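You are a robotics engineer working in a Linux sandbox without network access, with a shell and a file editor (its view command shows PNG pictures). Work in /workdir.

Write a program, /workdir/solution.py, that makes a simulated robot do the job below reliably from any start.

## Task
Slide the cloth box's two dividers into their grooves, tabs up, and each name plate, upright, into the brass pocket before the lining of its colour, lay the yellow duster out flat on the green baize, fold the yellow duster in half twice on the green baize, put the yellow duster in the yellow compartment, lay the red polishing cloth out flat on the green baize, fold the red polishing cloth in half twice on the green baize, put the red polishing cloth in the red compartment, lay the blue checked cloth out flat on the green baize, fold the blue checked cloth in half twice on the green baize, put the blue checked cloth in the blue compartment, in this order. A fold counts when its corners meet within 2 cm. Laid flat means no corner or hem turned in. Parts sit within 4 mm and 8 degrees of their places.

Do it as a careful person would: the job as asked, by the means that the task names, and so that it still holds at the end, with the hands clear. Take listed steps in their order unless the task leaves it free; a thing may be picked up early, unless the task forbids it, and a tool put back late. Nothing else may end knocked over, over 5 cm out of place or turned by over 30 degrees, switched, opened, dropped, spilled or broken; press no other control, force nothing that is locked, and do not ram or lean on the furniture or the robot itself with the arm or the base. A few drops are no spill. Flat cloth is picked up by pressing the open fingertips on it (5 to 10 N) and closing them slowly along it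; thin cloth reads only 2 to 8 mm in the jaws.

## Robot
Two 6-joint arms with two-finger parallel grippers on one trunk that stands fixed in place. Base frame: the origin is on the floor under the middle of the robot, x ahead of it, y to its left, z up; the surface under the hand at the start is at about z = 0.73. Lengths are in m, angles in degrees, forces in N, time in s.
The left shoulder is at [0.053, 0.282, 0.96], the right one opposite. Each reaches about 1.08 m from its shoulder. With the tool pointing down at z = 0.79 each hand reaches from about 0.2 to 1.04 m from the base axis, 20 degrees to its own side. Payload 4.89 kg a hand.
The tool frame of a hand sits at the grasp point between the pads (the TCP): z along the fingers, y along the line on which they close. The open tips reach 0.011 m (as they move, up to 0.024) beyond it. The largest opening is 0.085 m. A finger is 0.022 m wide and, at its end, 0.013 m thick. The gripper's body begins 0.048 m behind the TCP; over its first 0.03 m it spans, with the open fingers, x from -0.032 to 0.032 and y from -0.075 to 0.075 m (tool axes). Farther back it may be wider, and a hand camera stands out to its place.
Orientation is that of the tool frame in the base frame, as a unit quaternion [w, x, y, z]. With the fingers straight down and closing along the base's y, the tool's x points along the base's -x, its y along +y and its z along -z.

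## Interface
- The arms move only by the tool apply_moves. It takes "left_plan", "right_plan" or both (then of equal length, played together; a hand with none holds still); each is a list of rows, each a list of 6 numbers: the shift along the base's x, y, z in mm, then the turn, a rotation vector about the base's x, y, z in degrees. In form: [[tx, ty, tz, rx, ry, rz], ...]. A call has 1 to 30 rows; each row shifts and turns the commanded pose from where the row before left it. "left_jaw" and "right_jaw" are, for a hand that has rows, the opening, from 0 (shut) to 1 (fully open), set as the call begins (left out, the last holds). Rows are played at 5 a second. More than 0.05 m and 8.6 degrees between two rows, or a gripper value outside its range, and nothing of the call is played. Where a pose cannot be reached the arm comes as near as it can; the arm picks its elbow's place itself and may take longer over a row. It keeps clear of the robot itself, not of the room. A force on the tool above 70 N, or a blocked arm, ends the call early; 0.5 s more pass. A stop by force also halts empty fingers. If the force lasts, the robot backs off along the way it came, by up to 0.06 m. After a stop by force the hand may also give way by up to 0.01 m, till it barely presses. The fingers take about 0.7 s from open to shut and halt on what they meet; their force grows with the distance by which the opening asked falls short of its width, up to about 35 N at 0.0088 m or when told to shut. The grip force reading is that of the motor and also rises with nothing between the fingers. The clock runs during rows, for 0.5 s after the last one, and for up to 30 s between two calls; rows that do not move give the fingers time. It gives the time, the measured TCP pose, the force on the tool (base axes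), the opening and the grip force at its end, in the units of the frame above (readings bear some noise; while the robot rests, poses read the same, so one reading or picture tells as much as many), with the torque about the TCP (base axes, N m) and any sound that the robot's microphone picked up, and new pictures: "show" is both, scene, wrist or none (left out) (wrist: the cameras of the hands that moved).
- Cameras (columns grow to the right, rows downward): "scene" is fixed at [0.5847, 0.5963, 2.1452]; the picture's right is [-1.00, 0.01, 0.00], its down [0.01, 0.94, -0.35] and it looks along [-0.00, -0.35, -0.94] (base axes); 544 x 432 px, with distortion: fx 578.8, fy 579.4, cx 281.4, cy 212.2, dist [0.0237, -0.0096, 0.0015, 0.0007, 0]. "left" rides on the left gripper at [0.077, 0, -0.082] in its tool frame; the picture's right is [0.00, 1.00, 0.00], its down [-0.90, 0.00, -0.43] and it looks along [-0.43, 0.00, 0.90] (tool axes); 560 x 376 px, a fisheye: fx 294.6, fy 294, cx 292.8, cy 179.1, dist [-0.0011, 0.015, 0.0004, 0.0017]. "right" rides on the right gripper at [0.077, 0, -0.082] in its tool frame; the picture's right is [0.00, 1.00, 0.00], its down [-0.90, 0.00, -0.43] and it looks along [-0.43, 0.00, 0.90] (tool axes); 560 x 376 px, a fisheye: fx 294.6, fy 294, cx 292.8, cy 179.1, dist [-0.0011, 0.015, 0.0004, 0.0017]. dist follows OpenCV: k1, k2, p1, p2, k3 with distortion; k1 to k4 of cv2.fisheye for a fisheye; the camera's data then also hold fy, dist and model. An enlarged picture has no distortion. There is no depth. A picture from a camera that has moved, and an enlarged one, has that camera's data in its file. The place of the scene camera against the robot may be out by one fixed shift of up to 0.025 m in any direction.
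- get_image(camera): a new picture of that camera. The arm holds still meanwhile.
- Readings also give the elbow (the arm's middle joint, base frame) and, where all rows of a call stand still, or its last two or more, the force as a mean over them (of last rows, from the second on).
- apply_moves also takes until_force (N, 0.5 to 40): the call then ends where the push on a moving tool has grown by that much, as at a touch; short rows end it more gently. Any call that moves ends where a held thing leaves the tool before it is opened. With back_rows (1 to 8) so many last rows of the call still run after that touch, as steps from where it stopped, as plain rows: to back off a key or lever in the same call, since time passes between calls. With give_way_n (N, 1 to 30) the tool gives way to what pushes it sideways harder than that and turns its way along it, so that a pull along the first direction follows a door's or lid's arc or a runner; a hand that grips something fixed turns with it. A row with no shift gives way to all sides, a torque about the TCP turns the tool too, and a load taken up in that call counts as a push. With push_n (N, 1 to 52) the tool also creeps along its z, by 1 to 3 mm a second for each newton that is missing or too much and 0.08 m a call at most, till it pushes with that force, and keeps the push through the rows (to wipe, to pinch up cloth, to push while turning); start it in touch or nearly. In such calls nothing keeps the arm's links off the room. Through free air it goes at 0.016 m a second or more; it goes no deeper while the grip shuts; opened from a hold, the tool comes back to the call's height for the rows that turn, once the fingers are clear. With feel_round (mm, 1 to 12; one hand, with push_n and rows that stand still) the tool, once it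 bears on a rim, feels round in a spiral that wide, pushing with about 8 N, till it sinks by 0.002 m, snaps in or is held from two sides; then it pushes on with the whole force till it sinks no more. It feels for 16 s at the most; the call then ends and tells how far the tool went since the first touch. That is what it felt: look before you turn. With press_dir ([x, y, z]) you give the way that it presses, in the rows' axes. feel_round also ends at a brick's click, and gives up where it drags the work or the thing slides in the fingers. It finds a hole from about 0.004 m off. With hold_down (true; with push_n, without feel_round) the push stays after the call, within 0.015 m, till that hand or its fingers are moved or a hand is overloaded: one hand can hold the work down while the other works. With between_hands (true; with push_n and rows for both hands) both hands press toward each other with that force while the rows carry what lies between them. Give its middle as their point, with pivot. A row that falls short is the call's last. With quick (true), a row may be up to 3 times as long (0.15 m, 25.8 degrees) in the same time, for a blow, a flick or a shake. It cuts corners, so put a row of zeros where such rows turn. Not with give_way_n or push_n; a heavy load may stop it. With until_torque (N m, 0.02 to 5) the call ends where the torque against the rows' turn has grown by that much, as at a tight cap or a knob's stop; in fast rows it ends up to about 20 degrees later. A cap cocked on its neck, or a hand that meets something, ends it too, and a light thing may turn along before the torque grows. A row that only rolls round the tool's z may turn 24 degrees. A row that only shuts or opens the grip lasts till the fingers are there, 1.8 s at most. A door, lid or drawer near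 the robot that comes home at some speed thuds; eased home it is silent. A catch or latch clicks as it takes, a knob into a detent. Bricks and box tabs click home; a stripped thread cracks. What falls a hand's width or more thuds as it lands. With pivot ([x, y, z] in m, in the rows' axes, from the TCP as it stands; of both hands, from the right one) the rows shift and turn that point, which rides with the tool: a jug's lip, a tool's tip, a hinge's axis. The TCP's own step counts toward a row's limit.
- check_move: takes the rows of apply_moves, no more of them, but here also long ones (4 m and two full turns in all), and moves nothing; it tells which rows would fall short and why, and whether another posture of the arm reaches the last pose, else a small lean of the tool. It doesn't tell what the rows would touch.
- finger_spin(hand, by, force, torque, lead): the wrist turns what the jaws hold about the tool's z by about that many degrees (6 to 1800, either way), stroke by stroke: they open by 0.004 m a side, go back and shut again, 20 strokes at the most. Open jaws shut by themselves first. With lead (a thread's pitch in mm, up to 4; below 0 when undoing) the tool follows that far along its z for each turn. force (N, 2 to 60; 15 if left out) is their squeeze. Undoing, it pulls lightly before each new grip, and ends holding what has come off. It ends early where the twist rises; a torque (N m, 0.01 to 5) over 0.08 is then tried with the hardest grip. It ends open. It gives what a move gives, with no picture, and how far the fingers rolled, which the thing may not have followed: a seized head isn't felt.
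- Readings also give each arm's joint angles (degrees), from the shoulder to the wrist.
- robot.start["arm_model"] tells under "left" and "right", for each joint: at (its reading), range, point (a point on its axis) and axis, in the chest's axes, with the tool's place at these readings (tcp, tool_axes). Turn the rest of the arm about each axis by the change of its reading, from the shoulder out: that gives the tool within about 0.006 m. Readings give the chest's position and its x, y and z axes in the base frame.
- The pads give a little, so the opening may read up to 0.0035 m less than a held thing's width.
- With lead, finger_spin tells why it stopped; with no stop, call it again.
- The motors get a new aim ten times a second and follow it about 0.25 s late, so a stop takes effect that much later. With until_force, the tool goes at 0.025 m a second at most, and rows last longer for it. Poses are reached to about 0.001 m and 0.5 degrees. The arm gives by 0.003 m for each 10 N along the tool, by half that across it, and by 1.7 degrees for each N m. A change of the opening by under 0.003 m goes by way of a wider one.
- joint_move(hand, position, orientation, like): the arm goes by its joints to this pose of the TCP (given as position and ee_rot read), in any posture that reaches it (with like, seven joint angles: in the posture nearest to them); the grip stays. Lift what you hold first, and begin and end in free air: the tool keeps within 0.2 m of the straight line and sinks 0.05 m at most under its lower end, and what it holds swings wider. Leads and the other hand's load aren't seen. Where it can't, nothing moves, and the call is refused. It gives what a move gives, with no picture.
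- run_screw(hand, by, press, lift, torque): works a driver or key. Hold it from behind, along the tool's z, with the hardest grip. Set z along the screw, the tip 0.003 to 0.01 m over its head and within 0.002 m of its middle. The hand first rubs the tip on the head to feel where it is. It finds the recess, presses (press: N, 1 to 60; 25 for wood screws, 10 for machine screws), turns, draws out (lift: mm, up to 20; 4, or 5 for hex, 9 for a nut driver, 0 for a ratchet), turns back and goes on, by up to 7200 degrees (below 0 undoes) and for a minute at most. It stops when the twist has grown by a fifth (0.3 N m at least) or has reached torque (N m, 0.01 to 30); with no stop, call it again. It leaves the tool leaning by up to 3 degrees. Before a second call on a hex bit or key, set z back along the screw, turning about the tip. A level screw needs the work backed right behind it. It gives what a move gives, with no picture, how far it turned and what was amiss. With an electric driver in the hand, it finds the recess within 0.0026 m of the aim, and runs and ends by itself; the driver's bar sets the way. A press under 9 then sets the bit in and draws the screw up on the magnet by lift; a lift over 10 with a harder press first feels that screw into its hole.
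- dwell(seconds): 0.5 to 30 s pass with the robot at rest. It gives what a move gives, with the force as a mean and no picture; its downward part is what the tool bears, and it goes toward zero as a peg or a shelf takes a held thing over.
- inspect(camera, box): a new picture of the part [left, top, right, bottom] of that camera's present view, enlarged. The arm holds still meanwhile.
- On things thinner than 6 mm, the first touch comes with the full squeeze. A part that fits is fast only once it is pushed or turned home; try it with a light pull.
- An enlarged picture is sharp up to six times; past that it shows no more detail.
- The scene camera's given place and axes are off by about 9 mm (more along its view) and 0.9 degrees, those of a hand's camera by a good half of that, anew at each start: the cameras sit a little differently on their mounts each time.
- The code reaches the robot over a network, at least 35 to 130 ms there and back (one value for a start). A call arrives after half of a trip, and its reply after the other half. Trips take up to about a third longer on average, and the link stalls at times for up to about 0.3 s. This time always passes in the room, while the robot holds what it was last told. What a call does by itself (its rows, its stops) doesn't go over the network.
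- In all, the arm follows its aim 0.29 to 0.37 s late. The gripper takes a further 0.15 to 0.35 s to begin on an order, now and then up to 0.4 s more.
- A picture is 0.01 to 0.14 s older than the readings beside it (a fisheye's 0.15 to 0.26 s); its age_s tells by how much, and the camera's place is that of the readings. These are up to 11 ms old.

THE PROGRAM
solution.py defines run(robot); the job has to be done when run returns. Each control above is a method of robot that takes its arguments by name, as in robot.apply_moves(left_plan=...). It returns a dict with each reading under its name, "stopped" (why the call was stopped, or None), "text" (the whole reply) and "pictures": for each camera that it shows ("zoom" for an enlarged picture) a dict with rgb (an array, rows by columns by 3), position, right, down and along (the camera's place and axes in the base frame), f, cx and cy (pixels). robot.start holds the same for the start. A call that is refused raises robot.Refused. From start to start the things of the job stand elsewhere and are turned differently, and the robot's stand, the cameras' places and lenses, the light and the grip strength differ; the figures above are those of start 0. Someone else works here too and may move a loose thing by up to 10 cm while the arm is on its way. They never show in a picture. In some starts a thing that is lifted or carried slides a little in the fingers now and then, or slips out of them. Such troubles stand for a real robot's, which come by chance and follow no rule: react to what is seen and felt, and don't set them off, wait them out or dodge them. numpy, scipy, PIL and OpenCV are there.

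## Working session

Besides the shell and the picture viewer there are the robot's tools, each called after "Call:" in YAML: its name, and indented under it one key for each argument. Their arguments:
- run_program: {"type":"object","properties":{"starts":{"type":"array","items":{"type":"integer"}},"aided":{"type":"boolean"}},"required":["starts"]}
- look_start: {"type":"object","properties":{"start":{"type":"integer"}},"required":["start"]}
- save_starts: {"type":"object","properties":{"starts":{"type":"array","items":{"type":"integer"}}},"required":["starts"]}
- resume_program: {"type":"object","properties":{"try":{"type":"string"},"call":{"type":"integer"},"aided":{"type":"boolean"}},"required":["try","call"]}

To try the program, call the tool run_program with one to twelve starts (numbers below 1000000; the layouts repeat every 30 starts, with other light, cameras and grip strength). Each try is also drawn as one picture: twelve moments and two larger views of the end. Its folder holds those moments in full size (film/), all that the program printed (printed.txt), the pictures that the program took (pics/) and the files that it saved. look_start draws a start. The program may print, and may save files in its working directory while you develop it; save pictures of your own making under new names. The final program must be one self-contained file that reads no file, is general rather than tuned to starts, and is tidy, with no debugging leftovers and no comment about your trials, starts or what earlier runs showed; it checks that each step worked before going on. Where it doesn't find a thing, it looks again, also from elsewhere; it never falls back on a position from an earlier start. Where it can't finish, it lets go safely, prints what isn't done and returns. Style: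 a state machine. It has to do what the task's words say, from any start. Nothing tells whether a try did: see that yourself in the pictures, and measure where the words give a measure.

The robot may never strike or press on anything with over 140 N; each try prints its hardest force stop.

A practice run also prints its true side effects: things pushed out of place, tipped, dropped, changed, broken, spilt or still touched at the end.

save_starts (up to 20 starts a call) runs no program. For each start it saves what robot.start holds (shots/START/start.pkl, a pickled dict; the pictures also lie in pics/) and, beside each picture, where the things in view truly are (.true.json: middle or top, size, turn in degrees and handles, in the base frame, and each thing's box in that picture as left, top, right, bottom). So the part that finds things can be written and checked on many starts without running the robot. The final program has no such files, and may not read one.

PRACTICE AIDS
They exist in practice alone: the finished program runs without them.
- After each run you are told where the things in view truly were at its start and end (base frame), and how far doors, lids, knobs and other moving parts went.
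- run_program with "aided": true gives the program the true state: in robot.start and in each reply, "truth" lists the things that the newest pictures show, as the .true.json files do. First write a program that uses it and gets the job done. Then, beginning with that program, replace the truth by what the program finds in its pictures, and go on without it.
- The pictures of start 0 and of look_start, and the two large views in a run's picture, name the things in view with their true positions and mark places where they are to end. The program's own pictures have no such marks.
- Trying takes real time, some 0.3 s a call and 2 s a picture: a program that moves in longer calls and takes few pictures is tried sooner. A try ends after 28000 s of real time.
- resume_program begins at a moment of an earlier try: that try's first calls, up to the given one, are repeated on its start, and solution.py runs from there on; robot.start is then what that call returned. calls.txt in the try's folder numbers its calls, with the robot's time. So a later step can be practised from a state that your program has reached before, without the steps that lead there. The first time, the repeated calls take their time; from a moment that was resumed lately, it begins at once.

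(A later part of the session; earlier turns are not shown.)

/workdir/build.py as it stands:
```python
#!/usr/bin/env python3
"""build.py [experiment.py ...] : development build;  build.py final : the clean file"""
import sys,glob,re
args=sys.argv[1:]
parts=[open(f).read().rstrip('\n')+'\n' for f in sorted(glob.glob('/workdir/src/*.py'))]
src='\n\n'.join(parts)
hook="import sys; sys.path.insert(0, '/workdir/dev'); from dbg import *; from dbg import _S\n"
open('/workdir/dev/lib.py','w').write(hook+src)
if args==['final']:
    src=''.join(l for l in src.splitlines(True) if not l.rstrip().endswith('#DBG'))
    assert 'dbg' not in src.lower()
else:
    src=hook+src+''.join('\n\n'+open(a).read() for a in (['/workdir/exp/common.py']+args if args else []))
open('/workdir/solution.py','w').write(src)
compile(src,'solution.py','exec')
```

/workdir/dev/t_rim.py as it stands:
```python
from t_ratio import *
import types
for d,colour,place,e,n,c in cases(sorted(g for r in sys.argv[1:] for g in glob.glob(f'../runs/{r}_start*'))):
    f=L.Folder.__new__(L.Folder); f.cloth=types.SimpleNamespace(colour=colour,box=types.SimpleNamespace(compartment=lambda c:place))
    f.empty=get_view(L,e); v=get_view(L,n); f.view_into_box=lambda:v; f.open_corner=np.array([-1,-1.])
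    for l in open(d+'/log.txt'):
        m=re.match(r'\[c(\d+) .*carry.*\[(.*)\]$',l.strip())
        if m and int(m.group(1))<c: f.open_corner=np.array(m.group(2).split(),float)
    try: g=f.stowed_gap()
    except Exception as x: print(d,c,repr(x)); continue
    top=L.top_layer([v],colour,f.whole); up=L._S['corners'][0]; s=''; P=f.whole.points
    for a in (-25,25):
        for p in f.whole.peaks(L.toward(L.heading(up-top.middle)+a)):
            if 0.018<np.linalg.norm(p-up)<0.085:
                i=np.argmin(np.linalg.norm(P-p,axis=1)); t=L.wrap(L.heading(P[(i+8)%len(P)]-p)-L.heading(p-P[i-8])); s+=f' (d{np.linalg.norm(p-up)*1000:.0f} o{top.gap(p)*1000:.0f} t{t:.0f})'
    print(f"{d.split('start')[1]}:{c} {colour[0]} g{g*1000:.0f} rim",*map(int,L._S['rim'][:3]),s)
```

```bash
cd /workdir; cat src/z_job.py
```

```text
# ---------------------------------------------------------------- the job

CLOTHS = {"yellow": "yellow duster", "red": "red polishing cloth", "blue": "blue checked cloth"}
MOST_SETBACKS = 25
MOST_SEARCHES = 20
MOST_STOWINGS = 6
# The real time after which the job is given up, and the share of it that is kept in hand for each cloth still to do.
MOST_TIME = 8600
SHARE_PER_CLOTH = 0.11
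# The gaps between a fold's corners above which it is mended a first, a second and a last time.
ON_BAIZE = (0.009, 0.014, 0.017)
# The widest gap between the corners of a cloth that is left in its compartment.
IN_BOX = 0.019


class State(Enum):
    SURVEY = auto()
    NEXT = auto()
    TAKE = auto()
    GAUGE = auto()
    INSERT = auto()
    PRESS = auto()
    SEARCH = auto()
    PICK_UP = auto()
    HAND_OVER = auto()
    LAY_DOWN = auto()
    FETCH = auto()
    SPREAD = auto()
    FOLD_ONCE = auto()
    CHECK_STRIP = auto()
    FOLD_TWICE = auto()
    CHECK_PACKET = auto()
    STOW = auto()
    CHECK_STOWED = auto()
    RECOVER = auto()
    GIVE_UP = auto()
    LEAVE = auto()
    DONE = auto()


# The check that tells, after a trouble in a state, whether the folds are still good.
CHECKED_AGAIN = {State.CHECK_STRIP: State.CHECK_STRIP, State.FOLD_TWICE: State.CHECK_STRIP,
                 State.CHECK_PACKET: State.CHECK_PACKET, State.STOW: State.CHECK_PACKET,
                 State.CHECK_STOWED: State.CHECK_STOWED}


class Job:
    """The state machine: each state has a method of its name, which gives the next state."""

    def __init__(self, robot):
        self.body = body = Body(robot)
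        self.table = table = Table(body)
        self.box = Box(body, table)
        slotted_block, plate_block = SlottedBlock(body, table), PlateBlock(body, table)
        dividers = [divider("first divider"), divider("second divider")]
        plates = [plate(colour) for colour in COLOURS]
        self.holders = [self.box, slotted_block, plate_block]
        self.blocks = {**dict.fromkeys(dividers, slotted_block), **dict.fromkeys(plates, plate_block)}
        self.cloths = [Cloth(name, colour, body, table, self.box) for colour, name in CLOTHS.items()]
        self.to_do = dividers + plates + self.cloths
        self.fitter = self.folder = self.found = None
        self.setbacks = self.searches = self.stowings = 0
        self.fallback, self.wedged = State.FETCH, False
        self.began = time.monotonic()

    @property
    def thing(self):
        return self.to_do[0]

    @property
    def time_left(self):
        return MOST_TIME - (time.monotonic() - self.began)

    def report(self, news):
        print(f"{self.body.readings['t']:.0f} s: {news}")

    def run(self):
        """Go from state to state. A failed check, a refused call and a picture that defies measuring are all setbacks."""
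        state = State.SURVEY
        while state is not State.DONE:
            if self.time_left < 0 and self.to_do and state not in (State.CHECK_STOWED, State.LEAVE):
                state = State.GIVE_UP
            dbg("STATE", state.name, self.to_do and self.thing.name)  #DBG
            try:
                state = getattr(self, state.name.lower())()
            except Exception as trouble:
                if not isinstance(trouble, Trouble): dbg("BUG", __import__("traceback").format_exc())  #DBG
                state = self.after_trouble(state, trouble)

    def after_trouble(self, state, trouble):
        self.report(f"{state.name}: {trouble}")
        dbg("TROUBLE", state.name, trouble)  #DBG
        self.setbacks += 1
        if state is not State.RECOVER:
            self.fallback = self.fallback_from(state, trouble)
        if state in (State.GIVE_UP, State.LEAVE):
            return State.LEAVE if state is State.GIVE_UP else State.DONE
        return State.RECOVER if self.setbacks <= MOST_SETBACKS else State.GIVE_UP

    def fallback_from(self, state, trouble):
        """Where the work on a cloth goes on after a trouble."""
        if isinstance(trouble, Astray):
            return State.FETCH
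        if state in CHECKED_AGAIN and self.setbacks % 5:
            return CHECKED_AGAIN[state]
        return State.FETCH if state in (State.FETCH, State.STOW, State.CHECK_STOWED) else State.SPREAD

    def finished(self):
        self.to_do.pop(0)
        self.setbacks = self.searches = self.stowings = 0
        return State.NEXT

    def survey(self):
        self.table.survey()
        views = self.table.overview()
        for holder in self.holders:
            holder.spot(views)
        self.box.locate()
        for cloth in self.cloths:
            cloth.spot(views)
        return State.NEXT

    def next(self):
        self.fitter = self.folder = None
        if not self.to_do:
            return State.LEAVE
        if isinstance(self.thing, Cloth):
            return State.FETCH
        self.fitter = Retriever(self.body, self.table, self.box, self.thing)
        return State.TAKE

    def free_seats(self):
        if self.thing.colour in self.box.pockets:
            return [self.box.pockets[self.thing.colour]]
        return [groove for groove in self.box.grooves
                if all(np.linalg.norm(groove.p - seat.p) > 0.01 for seat in self.box.parts.values())]

    def take(self):
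        block = self.blocks[self.thing]
        block.stock(block.locate(), [part for part in self.to_do if self.blocks.get(part) is block])
        if self.thing not in block.parts:
            raise Astray(f"the {self.thing.name} is not in the {block.name}")
        self.fitter.take(block, self.free_seats())
        return State.GAUGE if self.fitter.grasp.width > self.thing.thickness else State.INSERT

    def gauge(self):
        self.fitter.gauge()
        return State.INSERT if self.fitter.sits_well() else State.LAY_DOWN

    def insert(self):
        self.fitter.approach()
        if not self.fitter.insert():
            raise Trouble(f"the {self.thing.name} did not go in")
        return State.PRESS

    def press(self):
        height = self.fitter.press_home()
        self.wedged = height > 0.002
        if not -0.0055 < height <= 0.002:
            raise Astray(f"the {self.thing.name} is not home in its seat")
        self.box.parts[self.thing] = self.fitter.grasp.seat
        self.box.put(self.box.place)
        dbg("SEATED", self.thing.name, height)  #DBG
        self.report(f"the {self.thing.name} is home")
        return self.finished()

    def search(self):
        self.searches += 1
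        if self.searches > MOST_SEARCHES:
            return State.GIVE_UP
        self.blocks[self.thing].give(self.thing)
        lower_hand = min((self.body.pose(hand).p for hand in HANDS), key=lambda point: point[2])
        finder = Finder(self.body, self.table, self.box, self.thing, self.searches)
        self.found = finder.find(at(lower_hand, self.table.level + 0.02), (0.0, 0.0, 0.0, 0.15)[self.searches % 4])
        if not self.found:
            return State.TAKE
        if not self.wedged and self.fitter.is_in_seat(self.found[0]):
            return State.PRESS
        return State.PICK_UP

    def pick_up(self):
        place, top_known = self.found
        seats, self.wedged = self.free_seats() if top_known else [], False
        if not self.fitter.pick_up(place, seats):
            self.fitter.nudge(place)
            return State.SEARCH
        return State.GAUGE if self.fitter.grasp.seat else State.HAND_OVER

    def hand_over(self):
        other = self.fitter.taking_over(self.fitter.grasp, self.free_seats())
        if not other:
            return State.LAY_DOWN
        self.fitter.hand_over(other)
        return State.GAUGE

    def lay_down(self):
        self.fitter.lay_down()
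        return State.SEARCH

    def fetch(self):
        self.thing.fetch([block for block in self.holders[1:] if block.place])
        return State.SPREAD

    def spread(self):
        cloth = self.thing
        outline, _ = cloth.look()
        if cloth.is_flat(outline):
            dbg_outline("flat", outline, outline.squared()[0], "flat")  #DBG
            dbg("FLAT", cloth.tried)  #DBG
            self.folder = Folder(cloth, outline)
            return State.FOLD_ONCE
        if not cloth.smooth(outline):
            cloth.spread(outline)
        return State.SPREAD

    def matched(self, measure, mend):
        """Measure a fold, and mend it while its gap is over each limit in turn; tells whether the last one is kept."""
        gap = measure()
        for limit in ON_BAIZE:
            if not limit < gap < 0.05:
                break
            mend()
            gap, before = measure(), gap
            if before < gap <= ON_BAIZE[-1]:
                break
        return gap <= ON_BAIZE[-1]

    def fold_once(self):
        self.folder.fold_once()
        return State.CHECK_STRIP

    def check_strip(self):
        return State.FOLD_TWICE if self.matched(self.folder.first_gap, self.folder.match_first) else State.SPREAD

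    def fold_twice(self):
        self.folder.fold_twice()
        return State.CHECK_PACKET

    def check_packet(self):
        return State.STOW if self.matched(self.folder.second_gap, self.folder.match_second) else State.FETCH

    def stow(self):
        self.folder.stow()
        self.stowings += 1
        return State.CHECK_STOWED

    def check_stowed(self):
        """A cloth whose corners have come apart is taken out and done anew, unless time or tries have run out."""
        gap, name = self.folder.stowed_gap(), self.thing.name
        if gap == np.inf:
            raise Astray(f"the {name} does not lie folded in its compartment")
        if gap <= IN_BOX:
            self.report(f"the {name} lies in its compartment, its corners within {gap * 1000:.0f} mm")
        elif self.stowings < MOST_STOWINGS and self.time_left > MOST_TIME * SHARE_PER_CLOTH * len(self.to_do):
            raise Astray(f"the corners of the {name} have come {gap * 1000:.0f} mm apart")
        else:
            print(f"Not done: the corners of the {name} lie {gap * 1000:.0f} mm apart in its compartment")
        return self.finished()

    def recover(self):
        body = self.body
        if not self.box.place:
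            return State.SURVEY
        if isinstance(self.thing, Cloth):
            self.thing.put_down()
            return self.fallback
        if self.fitter.is_held():
            body.shift({self.fitter.hand: 0.05 * UP}, step=0.01)
            return State.GAUGE if self.fitter.grasp.seat and self.setbacks % 4 else State.LAY_DOWN
        for hand in HANDS:
            if body.loaded(hand):
                body.stay([hand], 1, jaw=body.opening(hand) + 0.012)
            body.follow({hand: [self.table.raised(hand, body.pose(hand))]}, step=0.02)
        self.table.untangle()
        return State.TAKE if self.thing in self.blocks[self.thing].parts and self.setbacks % 2 else State.SEARCH

    def give_up(self):
        print("Not done:", ", ".join(thing.name for thing in self.to_do))
        if isinstance(self.thing, Cloth):
            self.thing.put_down()
        elif self.fitter and self.fitter.is_held():
            self.fitter.lay_down()
        return State.LEAVE

    def leave(self):
        for hand in filter(self.body.loaded, HANDS):
            self.table.set_down(hand)
        self.table.send({hand: self.table.waiting_pose(hand) for hand in HANDS}, {hand: WIDEST for hand in HANDS})
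        return State.DONE


def run(robot):
    Job(robot).run()
```

```bash
cd /workdir; python3 - <<'E'
p='src/a_geometry.py'
s=open(p).read()
doc='''"""Fits the cloth box with its dividers and name plates, then lays out, folds and stows the three cloths.

Job, at the end of the file, is the state machine. Every thing is found in the robot's own pictures, and every step
is checked by sight or by touch before the next one begins.
"""
import time
'''
if 'import time' not in s:
    s=doc+s
open(p,'w').write(s)
E
python3 build.py; python3 -m pyflakes solution.py 2>/dev/null | grep -v "may be undefined\|unable to detect" | head; 
cd dev; (timeout 200 python3 t_cloth.py 3 26 2>&1 | tail -8) & (timeout 200 python3 t_rim.py 038 2>&1 | tail -30) ; wait
```

```text
0:275 y g56 rim 0 0 0  (d39 o20 t56) (d50 o40 t39) (d36 o20 t60) (d55 o49 t37)
0:570 y g5 rim 0 0 0 
17:308 r g40 rim 0 0 0  (d40 o6 t44)
17:511 b g1 rim 0 0 0 
19:332 r g31 rim 0 0 0  (d31 o23 t76)
19:478 r g7 rim 0 0 0 
21:392 r g16 rim 0 0 0 
26:253 r ginf rim 0 0 0  (d31 o15 t13) (d62 o2 t34)
26:583 r g3 rim 0 0 0 
3:236 r g10 rim 0 0 0 
4:283 b ginf rim 32 0 0  (d19 o16 t54) (d74 o4 t13)
4:455 b g1 rim 0 0 0 
65:198 b g31 rim 0 0 0  (d21 o8 t55)
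65:525 b g3 rim 0 0 0 
74:464 b g14 rim 0 0 0 
80:262 r ginf rim 24 0 0  (d51 o32 t64) (d32 o17 t60) (d48 o30 t93) (d31 o17 t63)
80:531 r g15 rim 0 0 0 
9:263 y g16 rim 0 0 0  (d31 o0 t13)
9:465 r ginf rim 34 0 0  (d70 o6 t41)
3 [0.47 0.34] t391 T>l | T>l | !!yellow the cloth's edge was not caught | e01 | e11 | e21 | e31 | T>l | T>l | !!red the cloth's edge was not caught | ['flaw'] | T>l | T>l | !!blue the cloth's edge was not caught
26 [ 0.57 -0.26] t387 T>r | T>r | !!yellow the cloth's edge was not caught | e01 | e11 | e21 | e31 | T>r | T>r | !!red the cloth's edge was not caught | ['flaw'] | T>r | T>r | !!blue the cloth's edge was not caught
```

```bash
cd /workdir; cat src/h_fold.py; cat src/g_cloth.py
```

```text
# ---------------------------------------------------------------- folding and stowing

# A twice folded cloth is carried this far off its middle, toward its four corners, and so swings round as it trails.
OFF_MIDDLE, SWING = 0.024, 5
# The fingertips' way as they lift it (into it, up), as they lay it down and leave (from the compartment's middle, up).
LIFTING = ((0.02, 0.05), (0.07, 0.13), (0.08, 0.22))
LAYING = ((-0.06, 0.22), (-0.06, 0.135), (-0.082, 0.106), (-0.048, 0.08), (-0.006, 0.038), (0.006, 0.017), (0.023, 0.015))
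LEAVING = ((0.043, 0.035), (0.03, 0.1), (-0.04, 0.14))

Carrying = namedtuple("Carrying", "cost taker point lifting laying leaving open_corner")


def is_packet(whole, top):
    """Whether a cloth's outline and its top layer are those of one that is folded twice."""
    return np.all(np.abs(np.array(whole.size()) - SIDE_LENGTH / 2) < 0.026) and top.area > 0.0125


class Folder:
    """Folds a cloth that lies flat, keeping track of its four corners, and puts it in the box."""

    def __init__(self, cloth, flat):
        self.cloth, self.body, self.table, self.pair = cloth, cloth.body, cloth.table, cloth.pair
        near_right, far_right, far_left, near_left = flat.squared()[0]
        self.lower = np.array([far_left, far_right])
        self.upper = np.array([near_left, near_right])
        self.whole = flat
        self.way = self.end = self.mending = None
        self.hand = self.empty = self.open_corner = None

    def examine(self):
        """Look at the folded cloth; gives its top layer."""
        self.whole, views = self.cloth.look(0.004)
        frame = [at(point, self.table.level) for point in self.whole.frame()]
        return top_layer([self.body.zoom(view, frame) for view in views], self.cloth.colour, self.whole)

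    def fold_once(self):
        """Take the near hem by its ends, and turn it over onto the far one."""
        pair = self.pair
        hold = on_hem("hem", *self.upper, self.lower[0] - self.upper[0])
        goal = on_hem("hem", *self.lower, -hold.inward)
        stand, way = Stand.on(hold.a, hold.b), -goal.inward
        end = Stand.on(goal.a, goal.b).moved(-way * (HEM_BEYOND_TIPS - HEM_INSET), height=0.01, span=stand.span)
        arc = [stand.toward(end, share).moved(height=height)
               for share, height in ((0.25, 0.04), (0.5, 0.085), (0.73, 0.07), (0.93, 0.025))] + [end]
        if not pair.prepare(stand, arc):
            raise Trouble("the first fold is out of the hands' reach")
        dbg("fold one", way, np.array(stand), np.array(end), pair.leans)  #DBG
        pair.pinch(stand, hold.inward)
        pair.move(arc, step=0.025, rest=1)
        pair.let_go(end, way)
        pair.iron(end, way)

    def first_gap(self):
        """How far apart the corners are that the first fold should bring together."""
        top = self.examine()
        self.upper = top.own_corners()[[2, 1]]
        self.lower = np.array([self.whole.within(corner) for corner in self.lower])
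        gap = max(scatter(corners) for corners in zip(self.upper, self.lower, self.whole.quadrilateral()[[2, 1]]))
        width, length = self.whole.size()
        dbg("GAP1", round(gap, 4), (self.upper - self.lower).ravel(), top.squared()[1][[2, 1]], round(width, 4), round(length, 4))  #DBG
        dbg_outline("strip", top, [*self.upper, *self.lower], f"{gap * 1000:.0f}")  #DBG
        neat = abs(width - SIDE_LENGTH / 2) < 0.022 and abs(length - SIDE_LENGTH) < 0.025 and top.area > 0.028
        return gap if neat else np.inf

    def match_first(self):
        """Slide the upper corners onto the lower ones."""
        for inset in (0.024, 0.04, 0.06, 0.08):
            if self.pair.drag(self.upper - [[inset, 0.022], [inset, -0.022]], self.lower - self.upper - [0.002, 0]):
                break

    def fold_twice(self):
        """Take one end of the strip by its middle, and turn it over onto the other end."""
        ends = sorted(self.whole.ends(), key=lambda point: -point[1])
        options = []
        for index, hand, quarter in product((0, 1), HANDS, (90, -90)):
            near, far = ends[1 - index], ends[index]
            single = Single(self.body, self.table, hand, unit(far - near), quarter)
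            start, end = near + single.way * STRIP_BITE.depth, far - single.way * STRIP_BITE.depth
            arc = [single.tips(start + share * (end - start), height, lean) for share, height, lean in TURNING]
            cost = single.awkwardness(single.over_edge(near, STRIP_BITE) + arc) - 3 * SIDE[hand] * single.way[1]
            options.append((cost, single, index, near, end, arc))
        cost, single, self.end, near, end, arc = min(options, key=lambda option: option[0])
        if cost == np.inf:
            raise Trouble("the second fold is out of the hands' reach")
        dbg("fold two", single.hand, single.way, single.quarter, cost)  #DBG
        self.way = single.way
        single.scoop(near, STRIP_BITE)
        self.body.travel({single.hand: arc}, step=0.025, rest=1)
        single.let_go()
        single.stroke(end - 0.018 * single.way, 0, 0.048)

    def four_corners(self, top):
        """The corners of the twice folded cloth, from its top layer down.

        Those of the lower half are where they were last seen, unless one of them shows elsewhere.
        """
        uppermost, outermost = top.own_corners()[2 - self.end], self.whole.quadrilateral()[2 - self.end]
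        under = (self.upper - self.lower)[1 - self.end]
        turned = np.array([uppermost, self.whole.within(uppermost + under - 2 * (under @ self.way) * self.way)])
        lying = np.array([self.whole.within(corners[self.end]) for corners in (self.upper, self.lower)])
        if np.linalg.norm(turned - outermost, axis=1).min() > 0.007:
            lying += min(outermost - lying, key=np.linalg.norm)
        return np.vstack([turned, lying])

    def second_gap(self):
        """How far apart the four corners are; notes the top layer's corner and the shift that would mend that."""
        top = self.examine()
        corners = self.four_corners(top)
        gap = scatter([*corners, self.whole.quadrilateral()[2 - self.end]])
        dbg("GAP2", round(gap, 4), (corners[:3] - corners[3]).ravel(), top.squared()[1][2 - self.end], np.array(self.whole.size()), top.area)  #DBG
        dbg_outline("packet", top, corners, f"{gap * 1000:.0f}")  #DBG
        self.cloth.loose_corner, self.mending = corners[0], corners[2:].mean(axis=0) - corners[:2].mean(axis=0)
        return gap if is_packet(self.whole, top) else np.inf

    def match_second(self):
        """Slide the upper half onto the lower one."""
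        point = self.cloth.loose_corner + unit(self.whole.middle - self.cloth.loose_corner) * 0.04
        single = handiest(self.body, self.table, point, self.way)
        if single:
            single.touch(point)
            self.body.drag({single.hand: self.mending})

    def layings(self, hand, quarter, side):
        """The ways in which a hand can lay the cloth into its compartment, with its corners to the left or the right,
        as (lean, poses, the way in which the corners will lie from the middle)."""
        place = self.cloth.box.compartment(self.cloth.colour)
        way = toward(heading(place.r[:2, 1] * np.sign(place.r[0, 1])) + side * SWING)
        layer = Single(self.body, self.table, hand, way, quarter)
        middle = place.p[:2] + 0.8 * OFF_MIDDLE * side * across(way)
        for lean in range(0, 41, 8):
            poses = [layer.tips(middle + way * far, height, lean, LOOSE) for far, height in LAYING + LEAVING]
            if all(poses):
                yield lean, poses, way + side * across(way)

    def carrying(self):
        """The best way to take the folded cloth by the four hems opposite its last fold, and to put it in the box."""
        side = np.sign(across(self.way)[0])
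        point = self.whole.edge_middles(self.way, self.whole.frame().mean(axis=0))[1] + OFF_MIDDLE * side * across(self.way)
        options = []
        for hand, quarter, flip in product(HANDS, (90, -90), (-1, 1)):
            taker = Single(self.body, self.table, hand, -self.way, quarter)
            up = [taker.tips(point + taker.way * (PACKET_BITE.depth + far), height) for far, height in LIFTING]
            taking = taker.over_edge(point, PACKET_BITE) + up
            for lean, down, corner in self.layings(hand, flip * quarter, -flip * side) if all(taking) else ():
                cost = taker.awkwardness(taking + down) + lean + 10 * flip
                options.append(Carrying(cost, taker, point, up, down[:len(LAYING)], down[len(LAYING):], corner))
        best = min(options, key=lambda option: option.cost, default=None)
        if not best or best.cost == np.inf:
            raise Trouble(f"no hand can take the {self.cloth.name} to its compartment")
        dbg("carry", "T>", best.taker.hand, best.taker.quarter, round(best.cost), np.degrees(np.arcsin(best.laying[-1].r[:2, 2])).round(), best.open_corner)  #DBG
        return best

    def view_into_box(self):
        """An enlargement of the compartment, from over it."""
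        body, box, hand = self.body, self.cloth.box, self.hand
        for _ in range(2):
            self.table.bring(hand, body.viewpoint(hand, box.compartment(self.cloth.colour).p, 0.26, 0, 8), WIDEST, rest=2)
            view = body.look(hand)
            if box.fit([view]):
                return body.zoom(view, box.compartment(self.cloth.colour)(rectangle(0.09, 0.09, 0.02)), 0.03)
            box.locate()
        raise Trouble(f"the {self.cloth.colour} compartment was not made out")

    def stow(self):
        """Let the folded cloth hang from one hand, and trail it down into its compartment."""
        body, plan = self.body, self.carrying()
        self.hand = plan.taker.hand
        self.table.make_way(self.hand, *plan.lifting, *plan.laying)
        self.empty = self.view_into_box()
        plan = self.carrying()
        hand, self.open_corner = plan.taker.hand, plan.open_corner
        self.table.make_way(hand, *plan.lifting, *plan.laying)
        plan.taker.scoop(plan.point, PACKET_BITE)
        body.travel({hand: plan.lifting}, step=0.03)
        body.travel({hand: plan.laying[:1]}, step=0.035, rest=2)
        body.travel({hand: plan.laying[1:-4]}, step=0.016)
        body.travel({hand: plan.laying[-4:]}, step=0.01, until_force=10)
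        body.stay([hand], 1, jaw=LOOSE)
        body.travel({hand: plan.leaving}, step=0.015)

    def hangs_out(self, view):
        """Whether some of the cloth shows on the rim of its compartment, where the wood was bare before."""
        rim = self.cloth.box.compartment(self.cloth.colour)(ring(0.089, 0.092, RIM - FLOOR, spacing=0.004))
        now, before = view.colours(rim), self.empty.colours(rim)
        covered = coloured(before, "mahogany") & ~coloured(now, "mahogany") & coloured(now, self.cloth.colour)
        _S["rim"] = (np.sum(covered), 0, 0)  #DBG
        return np.sum(covered) > 6

    def stowed_gap(self):
        """How far the top layer's corner is from those under it, as the cloth lies in its compartment."""
        view, colour = self.view_into_box(), self.cloth.colour
        place = self.cloth.box.compartment(colour)
        plan = Plan(place.p[:2] - 0.125, place.p[:2] + 0.125, place.p[2] + 0.004, 0.001)
        now, before = (cv2.GaussianBlur(seen.colours(plan.points), (0, 0), 1) for seen in (view, self.empty))
        gain = np.max((now + 4) / (before + 4), axis=-1)
        wood = np.float32(coloured(before, "mahogany") & coloured(now, "mahogany"))
        light = cv2.GaussianBlur(gain * wood, (0, 0), 25) / (cv2.GaussianBlur(wood, (0, 0), 25) + 1e-9)
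        floor, label = (plan.region(place(rectangle(*half))) for half in ((0.084, 0.0875), (0.0525, 0.056)))
        mask = coloured(now, colour) & floor & ((gain > 1.09 * light) | label)
        _S["picture"] = now * (0.6 + 0.4 * mask[..., None])  #DBG
        dbg("STOWED", colour, place.p, place.yaw)  #DBG
        patch = biggest_patch(morph(morph(mask, cv2.MORPH_OPEN, 3), cv2.MORPH_CLOSE, 7))
        self.whole = Outline(morph(morph(patch, cv2.MORPH_CLOSE, 21), cv2.MORPH_OPEN, 9), plan)
        dbg_outline("stowed", self.whole)  #DBG
        gap = self.corner_gap(top_layer([view], colour, self.whole))
        return np.inf if self.hangs_out(view) else gap

    def corner_gap(self, top):
        """How far apart the top layer's corner is from those that show under it or peep out beside it."""
        upper, lower = (max(corners, key=lambda corner: corner @ self.open_corner)
                        for corners in (top.own_corners(), self.whole.quadrilateral()))
        peeping = [point for aside in (-25, 25) for point in self.whole.peaks(toward(heading(upper - top.middle) + aside))
                   if np.linalg.norm(point - upper) < 0.085 and top.gap(point) > 0.0045]
        self.cloth.loose_corner, corners = upper, [upper, lower, *peeping]
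        _S["corners"] = corners  #DBG
        dbg("GAP3", round(scatter(corners), 4), upper - lower, np.array(self.whole.size()), top.area)  #DBG
        dbg_outline("boxed", top, corners, f"{scatter(corners) * 1000:.0f}")  #DBG
        return scatter(corners) if is_packet(self.whole, top) else np.inf
# ---------------------------------------------------------------- a cloth

SIDE_LENGTH = 0.272
HEM_INSET = 0.008
END_INSET = 0.016
HEM_BEYOND_TIPS = 0.038
# A corner that falls short of a sharp one by more than this is turned in.
BLUNTEST = 0.0068
# The fingertips' way as they turn a strip's end over: the share of the way, their height and their lean.
TURNING = ((0.07, 0.03, 0), (0.26, 0.07, -12), (0.5, 0.088, -28), (0.79, 0.066, -40), (0.96, 0.026, -40), (1, 0.012, -40))

Hold = namedtuple("Hold", "kind a b inward")


def squareness(corner):
    """How much a bend of the outline looks like one of the cloth's own corners, from 0 to 1."""
    shortest = min(length for _, length in corner.legs)
    return float(np.exp(-((corner.angle - 92) / 20) ** 2 - (corner.blunt / 0.015) ** 2) * min(1, shortest / 0.05))


def on_hem(kind, a, b, inward):
    """The hold of a hem by its two ends."""
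    way = unit(b - a)
    inward = across(way) * np.sign(across(way) @ inward)
    return Hold(kind, a + END_INSET * way + HEM_INSET * inward, b - END_INSET * way + HEM_INSET * inward, inward)


def holds(outline, rng):
    """Ways to take hold of a cloth that is not yet flat, each with how promising it is."""
    for p, q in combinations(outline.corners, 2):
        way, length = unit(q.tip - p.tip), np.linalg.norm(q.tip - p.tip)
        (u, _), (p_in, _) = sorted(p.legs, key=lambda leg: -leg[0] @ way)
        (v, _), (q_in, _) = sorted(q.legs, key=lambda leg: leg[0] @ way)
        straight = min(u @ way, -v @ way) > np.cos(np.radians(18)) and p_in @ q_in > 0
        score = min(squareness(p), squareness(q)) * np.exp(-((length - SIDE_LENGTH + 0.004) / 0.018) ** 2)
        if straight and score > 0.15:
            hold = on_hem("hem", p.tip, q.tip, p_in + q_in)
            yield 3 + score + 0.3 * hold.inward[0] + rng.uniform(0, 0.15), hold
< truncated lines 257-265 >
...0.3, 0.6) + 6 * min(run, 0.22) + 4 * min(other, 0.15) - 0.6
                yield score, on_hem("leg", corner.tip, corner.tip + u * min(run, rng.uniform(0.2, 0.25)), v)
    for angle in rng.uniform(0, 180, 6):
        reach = outline.points @ toward(angle)
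        a, b = (p + 0.018 * unit(outline.middle - p) for p in outline.points[[np.argmin(reach), np.argmax(reach)]])
        yield 0.65 + np.linalg.norm(a - b), Hold("span", a, b, None)


def holds_at_flaw(outline, rng):
    """Ways to take a nearly flat cloth by a hem that has a knot or a pucker, so that this gets pulled taut."""
    tips = outline.squared()[0]
    flaw = outline.points[np.argmax(outline.straying(tips))]
    for p, q in sides(tips):
        hold = on_hem("flaw", outline.within(p), outline.within(q), outline.middle - p)
        outward = unit(p - q) * rng.uniform(0, 0.01)
        if abs((flaw - p) @ hold.inward) < 0.04:
            yield 5 + rng.uniform(0, 1), hold._replace(a=hold.a + outward, b=hold.b - outward)


class Cloth:
    """One cloth, and the moves that lay it out."""

    def __init__(self, name, colour, body, table, box):
        self.name, self.colour, self.body, self.table, self.box = name, colour, body, table, box
        self.pair = Pair(body, table)
        self.rng = np.random.default_rng(0)
        self.middle = self.loose_corner = None
        self.tried = []
        self.nearly_flat = self.turned_in = 0
        self.missed = False

    def outline(self, views, plan):
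        allowed = ~self.box.lining(self.colour, plan)
        return Outline(patch_of(self.colour, views, plan, [self.table.visible(view, plan) & allowed for view in views]), plan)

    def spot(self, views):
        """Search the table for it in these views."""
        low, high = self.table.bounds
        try:
            outline = self.outline(views, Plan(low - 0.03, high + 0.03, self.table.level + 0.01, 0.003))
            self.middle = outline.middle if outline.area > 0.0015 else None
        except Astray:
            self.middle = None

    def find(self):
        """Its outline from near; if it is not where it was last seen, search the table and look again."""
        for ahead in (0.0, 0.15, -0.06, None):
            if self.middle is not None:
                views = self.table.close_views(at(self.middle, self.table.level), 0.35, 0.14)
                with suppress(Astray):
                    outline = self.outline(views, Plan(self.middle - 0.22, self.middle + 0.22, self.table.level + 0.008, 0.001))
                    if outline.area > (0.004 if ahead == 0 else 0.0012):
                        return outline
            if ahead is not None:
                self.spot(self.table.overview(ahead))
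        raise Trouble(f"the {self.name} was not found")

    def look(self, height=0.002):
        """Its outline on the baize, and the views of both hands that show it."""
        middle = self.table.middle
        self.pair.to_lookout()
        views = [self.body.look(hand) for hand in HANDS]
        if not self.box.fit(views):
            self.box.locate()
            self.pair.to_lookout()
        outline = self.outline(views, Plan(middle - (0.22, 0.27), middle + (0.22, 0.27), self.table.level + height, 0.001))
        self.middle = outline.middle
        if outline.area < 0.004 or outline.cut_off(views):
            raise Astray(f"the {self.name} is not on the baize")
        return outline, views

    def is_open(self, outline):
        """Whether it lies on the baize at its full size, but perhaps for a small corner."""
        tips, missing = outline.squared()
        return (outline.area > 0.0704 - 1.5 * missing.max() ** 2 and missing.max() < 0.032
                and min(np.linalg.norm(a - b) for a, b in sides(tips)) > SIDE_LENGTH - 0.011
                and outline.straying(tips).max() < max(0.011, missing.max())
                and np.all(np.abs(tips - self.table.middle) < np.array(BAIZE_HALF) + 0.013))

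    def is_flat(self, outline):
        """Whether no corner or hem is turned in; counts the looks in a row at which it was nearly so."""
        tips, missing = outline.squared()  #DBG
        dbg("open?", round(outline.area, 4), np.array([np.linalg.norm(a - b) for a, b in sides(tips)]), missing, round(outline.straying(tips).max(), 4), (np.abs(tips - self.table.middle) - BAIZE_HALF).max(0))  #DBG
        flat = self.is_open(outline) and outline.squared()[1].max() < BLUNTEST
        self.nearly_flat = self.nearly_flat + 1 if outline.area > 0.0655 and not flat else 0
        return flat

    def smooth(self, outline):
        """Unroll a corner that is turned in, if that is the thing to do and there is room; tells whether it was.

        The corner is drawn inward and stroked out again. A large one is first rubbed inward, which loosens the roll;
        at every second go the stroking finger comes down on the roll itself. That goes on as long as it helps.
        """
        tips, gaps = outline.squared()
        tip, missing = tips[np.argmax(gaps)], gaps.max()
        before, self.turned_in = self.turned_in, np.maximum(gaps, 0.005).sum()
        goes = len(list(takewhile(lambda kind: kind == "corner", reversed(self.tried))))
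        stubborn = self.nearly_flat > 2 and 0.012 < missing < 0.04
        if not (stubborn or self.is_open(outline)) or goes >= (7 if self.turned_in < before - 0.0008 else 2):
            return False
        way, again = unit(np.sign(tip - self.middle)), goes % 2 == 1
        if again and missing > 0.01:
            far, openings = missing + 0.038, (0.022, missing + 0.04)
        else:
            far = min(2 * missing + 0.055, 0.085)
            openings = 0.032, 0.008, far - 0.005
        single = handiest(self.body, self.table, tip - way * far, way, openings[-1])
        if not single:
            return False
        dbg_outline("ear", outline, [tip], "ear")  #DBG
        dbg("ear", outline.squared()[1], again)  #DBG
        self.tried.append("corner")
        roll = tip - way * (missing + 0.008)
        if again != (missing > 0.01) and single.tips(roll, 0.002):
            single.touch(roll)
            self.body.drag({single.hand: -way * min(missing + 0.01, 0.03)})
        single.stroke(tip - way * far, *openings)
        return True

    def fetch(self, blocks):
        """Bring it to the baize from wherever it is."""
        outline = self.find()
        snag = next((block for block in blocks if np.any(outline.mask & block.surroundings(outline.plan))), None)
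        hand = self.catch(outline, snag)
        if snag:
            self.draw_off(hand, snag)
        self.trail(hand)

    def ends(self, outline, origin):
        """Places to pinch a heap at, as (point, way into it); those far from the origin tend to come first.

        A folded cloth is best taken by the corner of its top layer alone, since it then falls open.
        """
        picks = {int(np.argmax(outline.points @ toward(angle))) for angle in range(0, 360, 20)}
        ends = sorted(outline.points[list(picks)], key=lambda p: -np.linalg.norm(p - origin) * self.rng.uniform(0.85, 1.15))
        ends = [(p, 0.022) for p in ends]
        if self.loose_corner is not None and outline.gap(self.loose_corner) < 0.04:
            ends = [(self.loose_corner, inset) for inset in (0.042, 0.055)] + ends
        self.loose_corner = None
        places = [(p + inset * unit(outline.middle - p), unit(outline.middle - p)) for p, inset in ends]
        places += [(outline.middle, toward(angle)) for angle in (0, 90)]
        return [(point, way) for point, way in places
                if all(self.table.supports([point - way * PINCH / 2, point + way * PINCH / 2], 0.003))]

    def catch(self, outline, snag=None):
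        """Pinch a heap by an end with one hand, leaving room for the other one at a snag; gives the hand."""
        body, table = self.body, self.table
        for point, inward in self.ends(outline, snag.place.p[:2] if snag else outline.middle):
            leftward = 600 * (point[1] - snag.place.p[1]) if snag else 60 * (point[1] - table.middle[1] / 2)
            options = []
            for hand, quarter in product(HANDS, (90, -90)):
                single = Single(body, table, hand, inward, quarter)
                poses = [single.tips(point, height, 2, PINCH) for height in (0.1, 0.025, 0.01)]
                options.append((single.awkwardness(poses) - SIDE[hand] * leftward, hand, poses))
            cost, hand, poses = min(options, key=lambda option: option[0])
            if cost == np.inf:
                continue
            dbg_outline("heap", outline, [point])  #DBG
            table.bring(hand, poses[0], PINCH, onward=[Pose(table.at(0, -0.18 * SIDE[hand]))])
            body.travel({hand: poses[1:2]}, step=0.03)
            body.shift({hand: -0.032 * UP}, step=0.005, until_force=4)
            body.press([hand])
            body.sweep({hand: -inward}, PINCH, 0)
            body.shift({hand: 0.06 * UP})
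            if not body.loaded(hand):
                raise Trouble("the heap was not caught")
            return hand
        raise Trouble("there is no room to take hold of the heap")

    def draw_off(self, hand, block):
        """Draw the cloth away from a block that it lies against, while the other hand holds that down."""
        body, table, other, here = self.body, self.table, OTHER[hand], self.body.pose(hand)
        away, options = unit((here.p - block.place.p)[:2]), []
        for lean, quarter in product((0, 15, 30), (90, -90)):
            single = Single(body, table, other, away, quarter)
            poses = [single.tips(block.place.p[:2] - 0.015 * away, height, lean) for height in (0.12, 0.045, 0.024)]
            if all(poses) and min(body.clearance({hand: here, other: pose}) for pose in poses) > 0.02:
                options.append((single.awkwardness(poses) + lean, poses))
        dbg("draw off", hand, block.name, len(options))  #DBG
        if options:
            above, *down = min(options, key=lambda option: option[0])[1]
            table.send({other: above}, {other: 0}, rest=1)
            body.travel({other: down}, step=0.006, until_force=15)
            body.press([other])
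            body.stay([other], 2, push_n=20, hold_down=True)
            body.follow({hand: [body.stance(hand, table.at(-0.02, 0.05 * SIDE[hand], 0.2), body.arms[hand].yaw(here))]},
                        until_force=20)
            body.shift({other: 0.1 * UP})

    def trail(self, hand):
        """Let the cloth hang from one hand, and trail it across the baize."""
        body, table, side = self.body, self.table, SIDE[hand]
        here = body.pose(hand)
        table.make_way(hand, Pose(table.at(0, -0.18 * side)))
        marks = [table.at(-0.02, 0.19 * side, 0.39), table.at(-0.02, 0.17 * side, 0.3),
                 table.at(-0.02, -0.08 * side, 0.07), table.at(-0.02, -0.15 * side, 0.04)]
        path = [body.stance(hand, at(here.p, table.level + 0.39), body.arms[hand].yaw(here))]
        body.travel({hand: path + [body.stance(hand, mark) for mark in marks]})
        body.stay([hand], 1, jaw=0.02)
        body.shift({hand: [0, -0.03 * side, 0]})
        body.shift({hand: 0.08 * UP})

    def put_down(self):
        """Free the hands; if one has the cloth up in the air, it lays it on the baize first."""
        body, level = self.body, self.table.level
        holding = [hand for hand in HANDS if body.loaded(hand) and body.pose(hand).p[2] > level + 0.12][:1]
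        others = [hand for hand in HANDS if hand not in holding]
        body.stay(others, 1, jaw=0.03)
        for hand in others:
            body.follow({hand: [self.table.raised(hand, body.pose(hand))]})
        self.table.untangle()
        for hand in holding:
            self.trail(hand)

    def hanging(self, stand):
        slack = max(stand.span - 0.02, 0.09)
        return [stand.moved(height=0.06), stand.moved(height=0.2, span=slack),
                Stand(self.table.middle[0] - 0.11, self.table.middle[1], 0.29, 90, slack)]

    def spread(self, outline):
        """Make one attempt to lay the cloth flat, by the most promising hold that the hands can take."""
        def promise(entry):
            score, hold = entry
            return score - (0.8 if outline.area < 0.06 else 0.1) * self.tried[-3:].count(hold.kind) ** 2 / 2

        promising = [entry for entry in holds(outline, self.rng) if promise(entry) > -1 and outline.area > 0.016]
        if self.nearly_flat > 3 and "flaw" not in self.tried[-2:]:
            promising += holds_at_flaw(outline, self.rng)
        for _, hold in sorted(promising, key=promise, reverse=True):
            for stand in sorted((Stand.on(hold.a, hold.b), Stand.on(hold.b, hold.a)), key=lambda s: abs(s.angle - 90)):
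                if self.missed and hold.inward is not None:
                    stand = stand._replace(tilt=3 * np.sign(hold.inward @ stand.front))
                if self.pair.prepare(stand, self.hanging(stand)):
                    dbg_outline(self.colour, outline, [hold.a, hold.b], hold.kind)  #DBG
                    dbg("hold", hold.kind, np.array(stand), self.missed)  #DBG
                    self.tried.append(hold.kind)
                    return self.lay(hold, stand)
        self.tried.append("heap")
        return self.trail(self.catch(outline))

    def landing(self, span, whole_hem):
        """The farthest stand at which a held edge can be let go, with room left to iron it or to take it again."""
        pair, (x, y) = self.pair, self.table.middle
        for far in np.arange(0.106 if whole_hem else 0.09, 0, -0.003):
            end = Stand(x + far, y, 0.01, 90, span)
            if whole_hem:
                roomy = far < 0.078 or pair.ironing(end, toward(0), 0.023)[1]
            else:
                roomy = far < 0.05 or pair.plan([end.moved((0.025, 0), height=0)], [PINCH])
            if roomy and pair.plan([end], [LOOSE + SPARE / 3]):
                break
        return end

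    def lay(self, hold, stand):
        """Pinch at a stand, let the cloth hang taut between the hands, and trail it down on the baize."""
        pair = self.pair
        scooping, self.missed = self.missed, True
        pair.pinch(stand, hold.inward if scooping else None)
        *lift, hang = self.hanging(stand)
        pair.move(lift, step=0.05)
        self.missed = False
        pair.leans = None
        pair.move([hang], step=0.05, rest=2)
        span = max(pair.stretch(), stand.span) - 0.006
        dbg("taut", stand.span, span)  #DBG
        whole_hem = hold.kind != "span" and 0.21 < span < 0.265
        end = self.landing(span, whole_hem)
        back = self.table.near - 0.02 if whole_hem else self.table.middle[0] - 0.155
        pair.move([end._replace(x=back, height=0.28), end._replace(x=back, height=0.235),
                   end.moved((-0.065, 0), height=0.04), end], step=0.04)
        pair.let_go(end, toward(0))
        if whole_hem:
            pair.iron(end, toward(0))
```

```bash
cd /workdir; sed -i 's/^MOST_TIME = .*/MOST_TIME = 8500/' src/z_job.py; python3 build.py final; grep -n "_S\b\|dbg\|DBG" solution.py | head; python3 - <<'E'
import ast,builtins,sys,symtable
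src=open('/workdir/solution.py').read()
t=symtable.symtable(src,'s','exec')
glob={s.get_name() for s in t.get_symbols() if s.is_assigned() or s.is_imported() or s.is_namespace()}
used=set()
def walk(tt):
    for s in tt.get_symbols():
        if s.is_referenced() and (s.is_global() or tt is t):
            used.add(s.get_name())
            if s.get_name() not in glob and not hasattr(builtins,s.get_name()): print('undefined',s.get_name(),tt.get_name())
    for c in tt.get_children(): walk(c)
walk(t)
print('unused globals',sorted(glob-used))
tree=ast.parse(src)
attrs={n.attr for n in ast.walk(tree) if isinstance(n,ast.Attribute)}
meths={(c.name,f.name) for c in ast.walk(tree) if isinstance(c,ast.ClassDef) for f in c.body if isinstance(f,ast.FunctionDef)}
print('unused methods',[m for m in meths if m[1] not in attrs and not m[1].startswith('__') and m[0]!='Job'])
# unused locals
for f in ast.walk(tree):
    if isinstance(f,ast.FunctionDef):
        st={n.id for n in ast.walk(f) if isinstance(n,ast.Name) and isinstance(n.ctx,ast.Store)}
        ld={n.id for n in ast.walk(f) if isinstance(n,ast.Name) and isinstance(n.ctx,ast.Load)}
        u=[x for x in st-ld if x!='_']
        ar=[a.arg for a in f.args.args if a.arg not in ld and a.arg!='self']
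        if u or ar: print(f.name,u,ar)
E
grep -n "def travel" -A22 solution.py; sed -n 1,60p dev/fake.py
```

```text
unused globals ['run']
unused methods []
balls ['crank'] []
stock [] ['views']
insert ['hand', 'body'] []
641:    def travel(self, paths, **how):
642-        """Follow paths through free air, and make sure that the hands arrive."""
643-        done = self.follow(paths, **how)
644-        for hand, path in paths.items():
645-            if not (done and self.is_at(hand, path[-1])):
646-                raise Trouble(f"the {hand} hand did not get where it was sent")
647-
648-    def hurry(self, paths, **how):
649-        """Travel well above the table, briskly if the hands are empty."""
650-        pace = {} if any(self.loaded(hand) for hand in paths) else {"step": 0.08, "swing": 17.0, "quick": True}
651-        self.travel(paths, **pace, **how)
652-
653-    def shift(self, shifts, step=0.045, jaws=None, **options):
654-        """Shift hands from their commanded places."""
655-        count = max(1, int(np.ceil(max(np.linalg.norm(s) for s in shifts.values()) / step)))
656-        return self.play({hand: [np.r_[np.asarray(s) * 1000 / count, 0, 0, 0]] * count
657-                          for hand, s in shifts.items()}, jaws, **options)
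658-
659-    def stay(self, hands, rows=1, jaw=None, **options):
660-        jaws = None if jaw is None else {hand: jaw for hand in hands}
661-        return self.play({hand: [np.zeros(6)] * rows for hand in hands}, jaws, **options)
662-
663-    def press(self, hands):
"""a kinematic stand-in for dry runs: perfect arms, flat painted world"""
import sys; sys.path.insert(0,'/workdir/dev')
import lib as L; from lib import *; from dbg import _S; _S['off']=True
import pickle; from lay import truth
RGB={'yellow':(200,160,40),'red':(170,50,55),'blue':(50,90,170),'green':(45,95,65)}
class Fake:
    class Refused(Exception): pass
    def __init__(s,n):
        s.start=pickle.load(open(f'/workdir/shots/{n}/start.pkl','rb')); s.r=dict(s.start); s.T=truth(n); s.polys=[]; s.t=0; s.calls=0
        s.P={h:Pose(s.r[h+'_position'],pointing()) for h in HANDS}; s.w={h:0.085 for h in HANDS}
        s.cam={h:s.P[h].inverse()*View(h,s.start['pictures'][h]).given for h in HANDS}; s.trace=[]
    def apply_moves(s,**k):
        stopped=None
        for h in HANDS:
            rows=k.get(h+'_plan',[]); assert len(rows)<=30
            if k.get('until_force',99)<10 and rows: rows=rows[:2]; stopped='touch'
            for r in rows:
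                lim=3 if k.get('quick') else 1; assert np.linalg.norm(r[:3])<=50*lim+1e-6 and np.linalg.norm(r[3:])<=8.6*lim+1e-6,r
                s.P[h]=Pose(s.P[h].p+np.array(r[:3])/1000,turn(r[3:])@s.P[h].r)
            if h+'_jaw' in k: assert rows; s.w[h]=max(k[h+'_jaw']*0.085,0.003)
            x,y,z,w=Rotation.from_matrix(s.P[h].r).as_quat()
            s.r.update({h+'_position':s.P[h].p.tolist(),h+'_ee_rot':[w,x,y,z],h+'_opening':s.w[h],h+'_contact_force':[0,0,7 if 'push_n' in k else 0]})
        s.t+=0.7+0.2*max(len(k.get(h+'_plan',[])) for h in HANDS); s.calls+=1; s.r.update(stopped=stopped,t=s.t,text=''); s.trace.append(dict(s.P)); return dict(s.r)
    def check_move(s,**k): return {'text':'every row is in reach'}
    def get_image(s,camera):
        p=dict(s.start['pictures'][camera]); c=s.P[camera]*s.cam[camera]
        p.update(position=c.p,right=c.r[:,0],down=c.r[:,1],along=c.r[:,2]); v=View(camera,p); im=np.full((376,560,3),190,np.uint8)
        b=np.array(s.T['green baize']['top'][:2])
        for col,poly in [('green',rectangle(*BAIZE_HALF,0,b))]+s.polys:
            pts=np.vstack([np.linspace(at(a,0.732),at(b,0.732),30) for a,b in sides(poly)]); cv2.fillPoly(im,[np.round(v.project(pts)*16).astype(np.int32)],RGB[col],cv2.LINE_AA,4)
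        p['rgb']=im; return {'pictures':{camera:p}}
def make(n):
    R=Fake(n); body=Body(R); table=Table(body); T=R.T; table.middle=np.array(T['green baize']['top'][:2]); table.level=0.73; table.near=table.middle[0]-0.1675; body.wall=table.near+0.53
    c=np.array(T['yellow compartment']['top']); box=Pose.flat(c[0],c[1],table.level,T['cloth box']['yaw'])
    B=lambda P,x,y,hx,hy,h:(P*Pose([x,y,0]),np.array([hx,hy,h]))
    body.obstacles['box']=[B(box,0,0,0.269,0.0955,0.05)]+[B(box,x,-0.1,0.0435,0.0095,0.026) for x in (-0.176,0,0.176)]+[B(box,x,-0.0965,0.035,0.008,0.07) for x in (-0.176,0,0.176)]
    return body,table,T
def make2(n):
    R=Fake(n); R.inspect=lambda camera,box:{'pictures':{'zoom':R.get_image(camera)['pictures'][camera]}}
    job=Job(R); body,table,box=job.body,job.table,job.box; T=R.T
    table.middle=np.array(T['green baize']['top'][:2]); table.level=0.73; table.near=table.middle[0]-0.1675; body.wall=table.near+0.53
    C={c:np.array(T[c+' compartment']['top']) for c in COLOURS}; yaw=T['cloth box']['yaw']; yaw+=180*(toward(yaw)@(C['blue']-C['red'])[:2]<0)
    box.place=Pose.flat(*C['yellow'][:2],0.73,yaw); box.fit=lambda v:True
    return job,T
```

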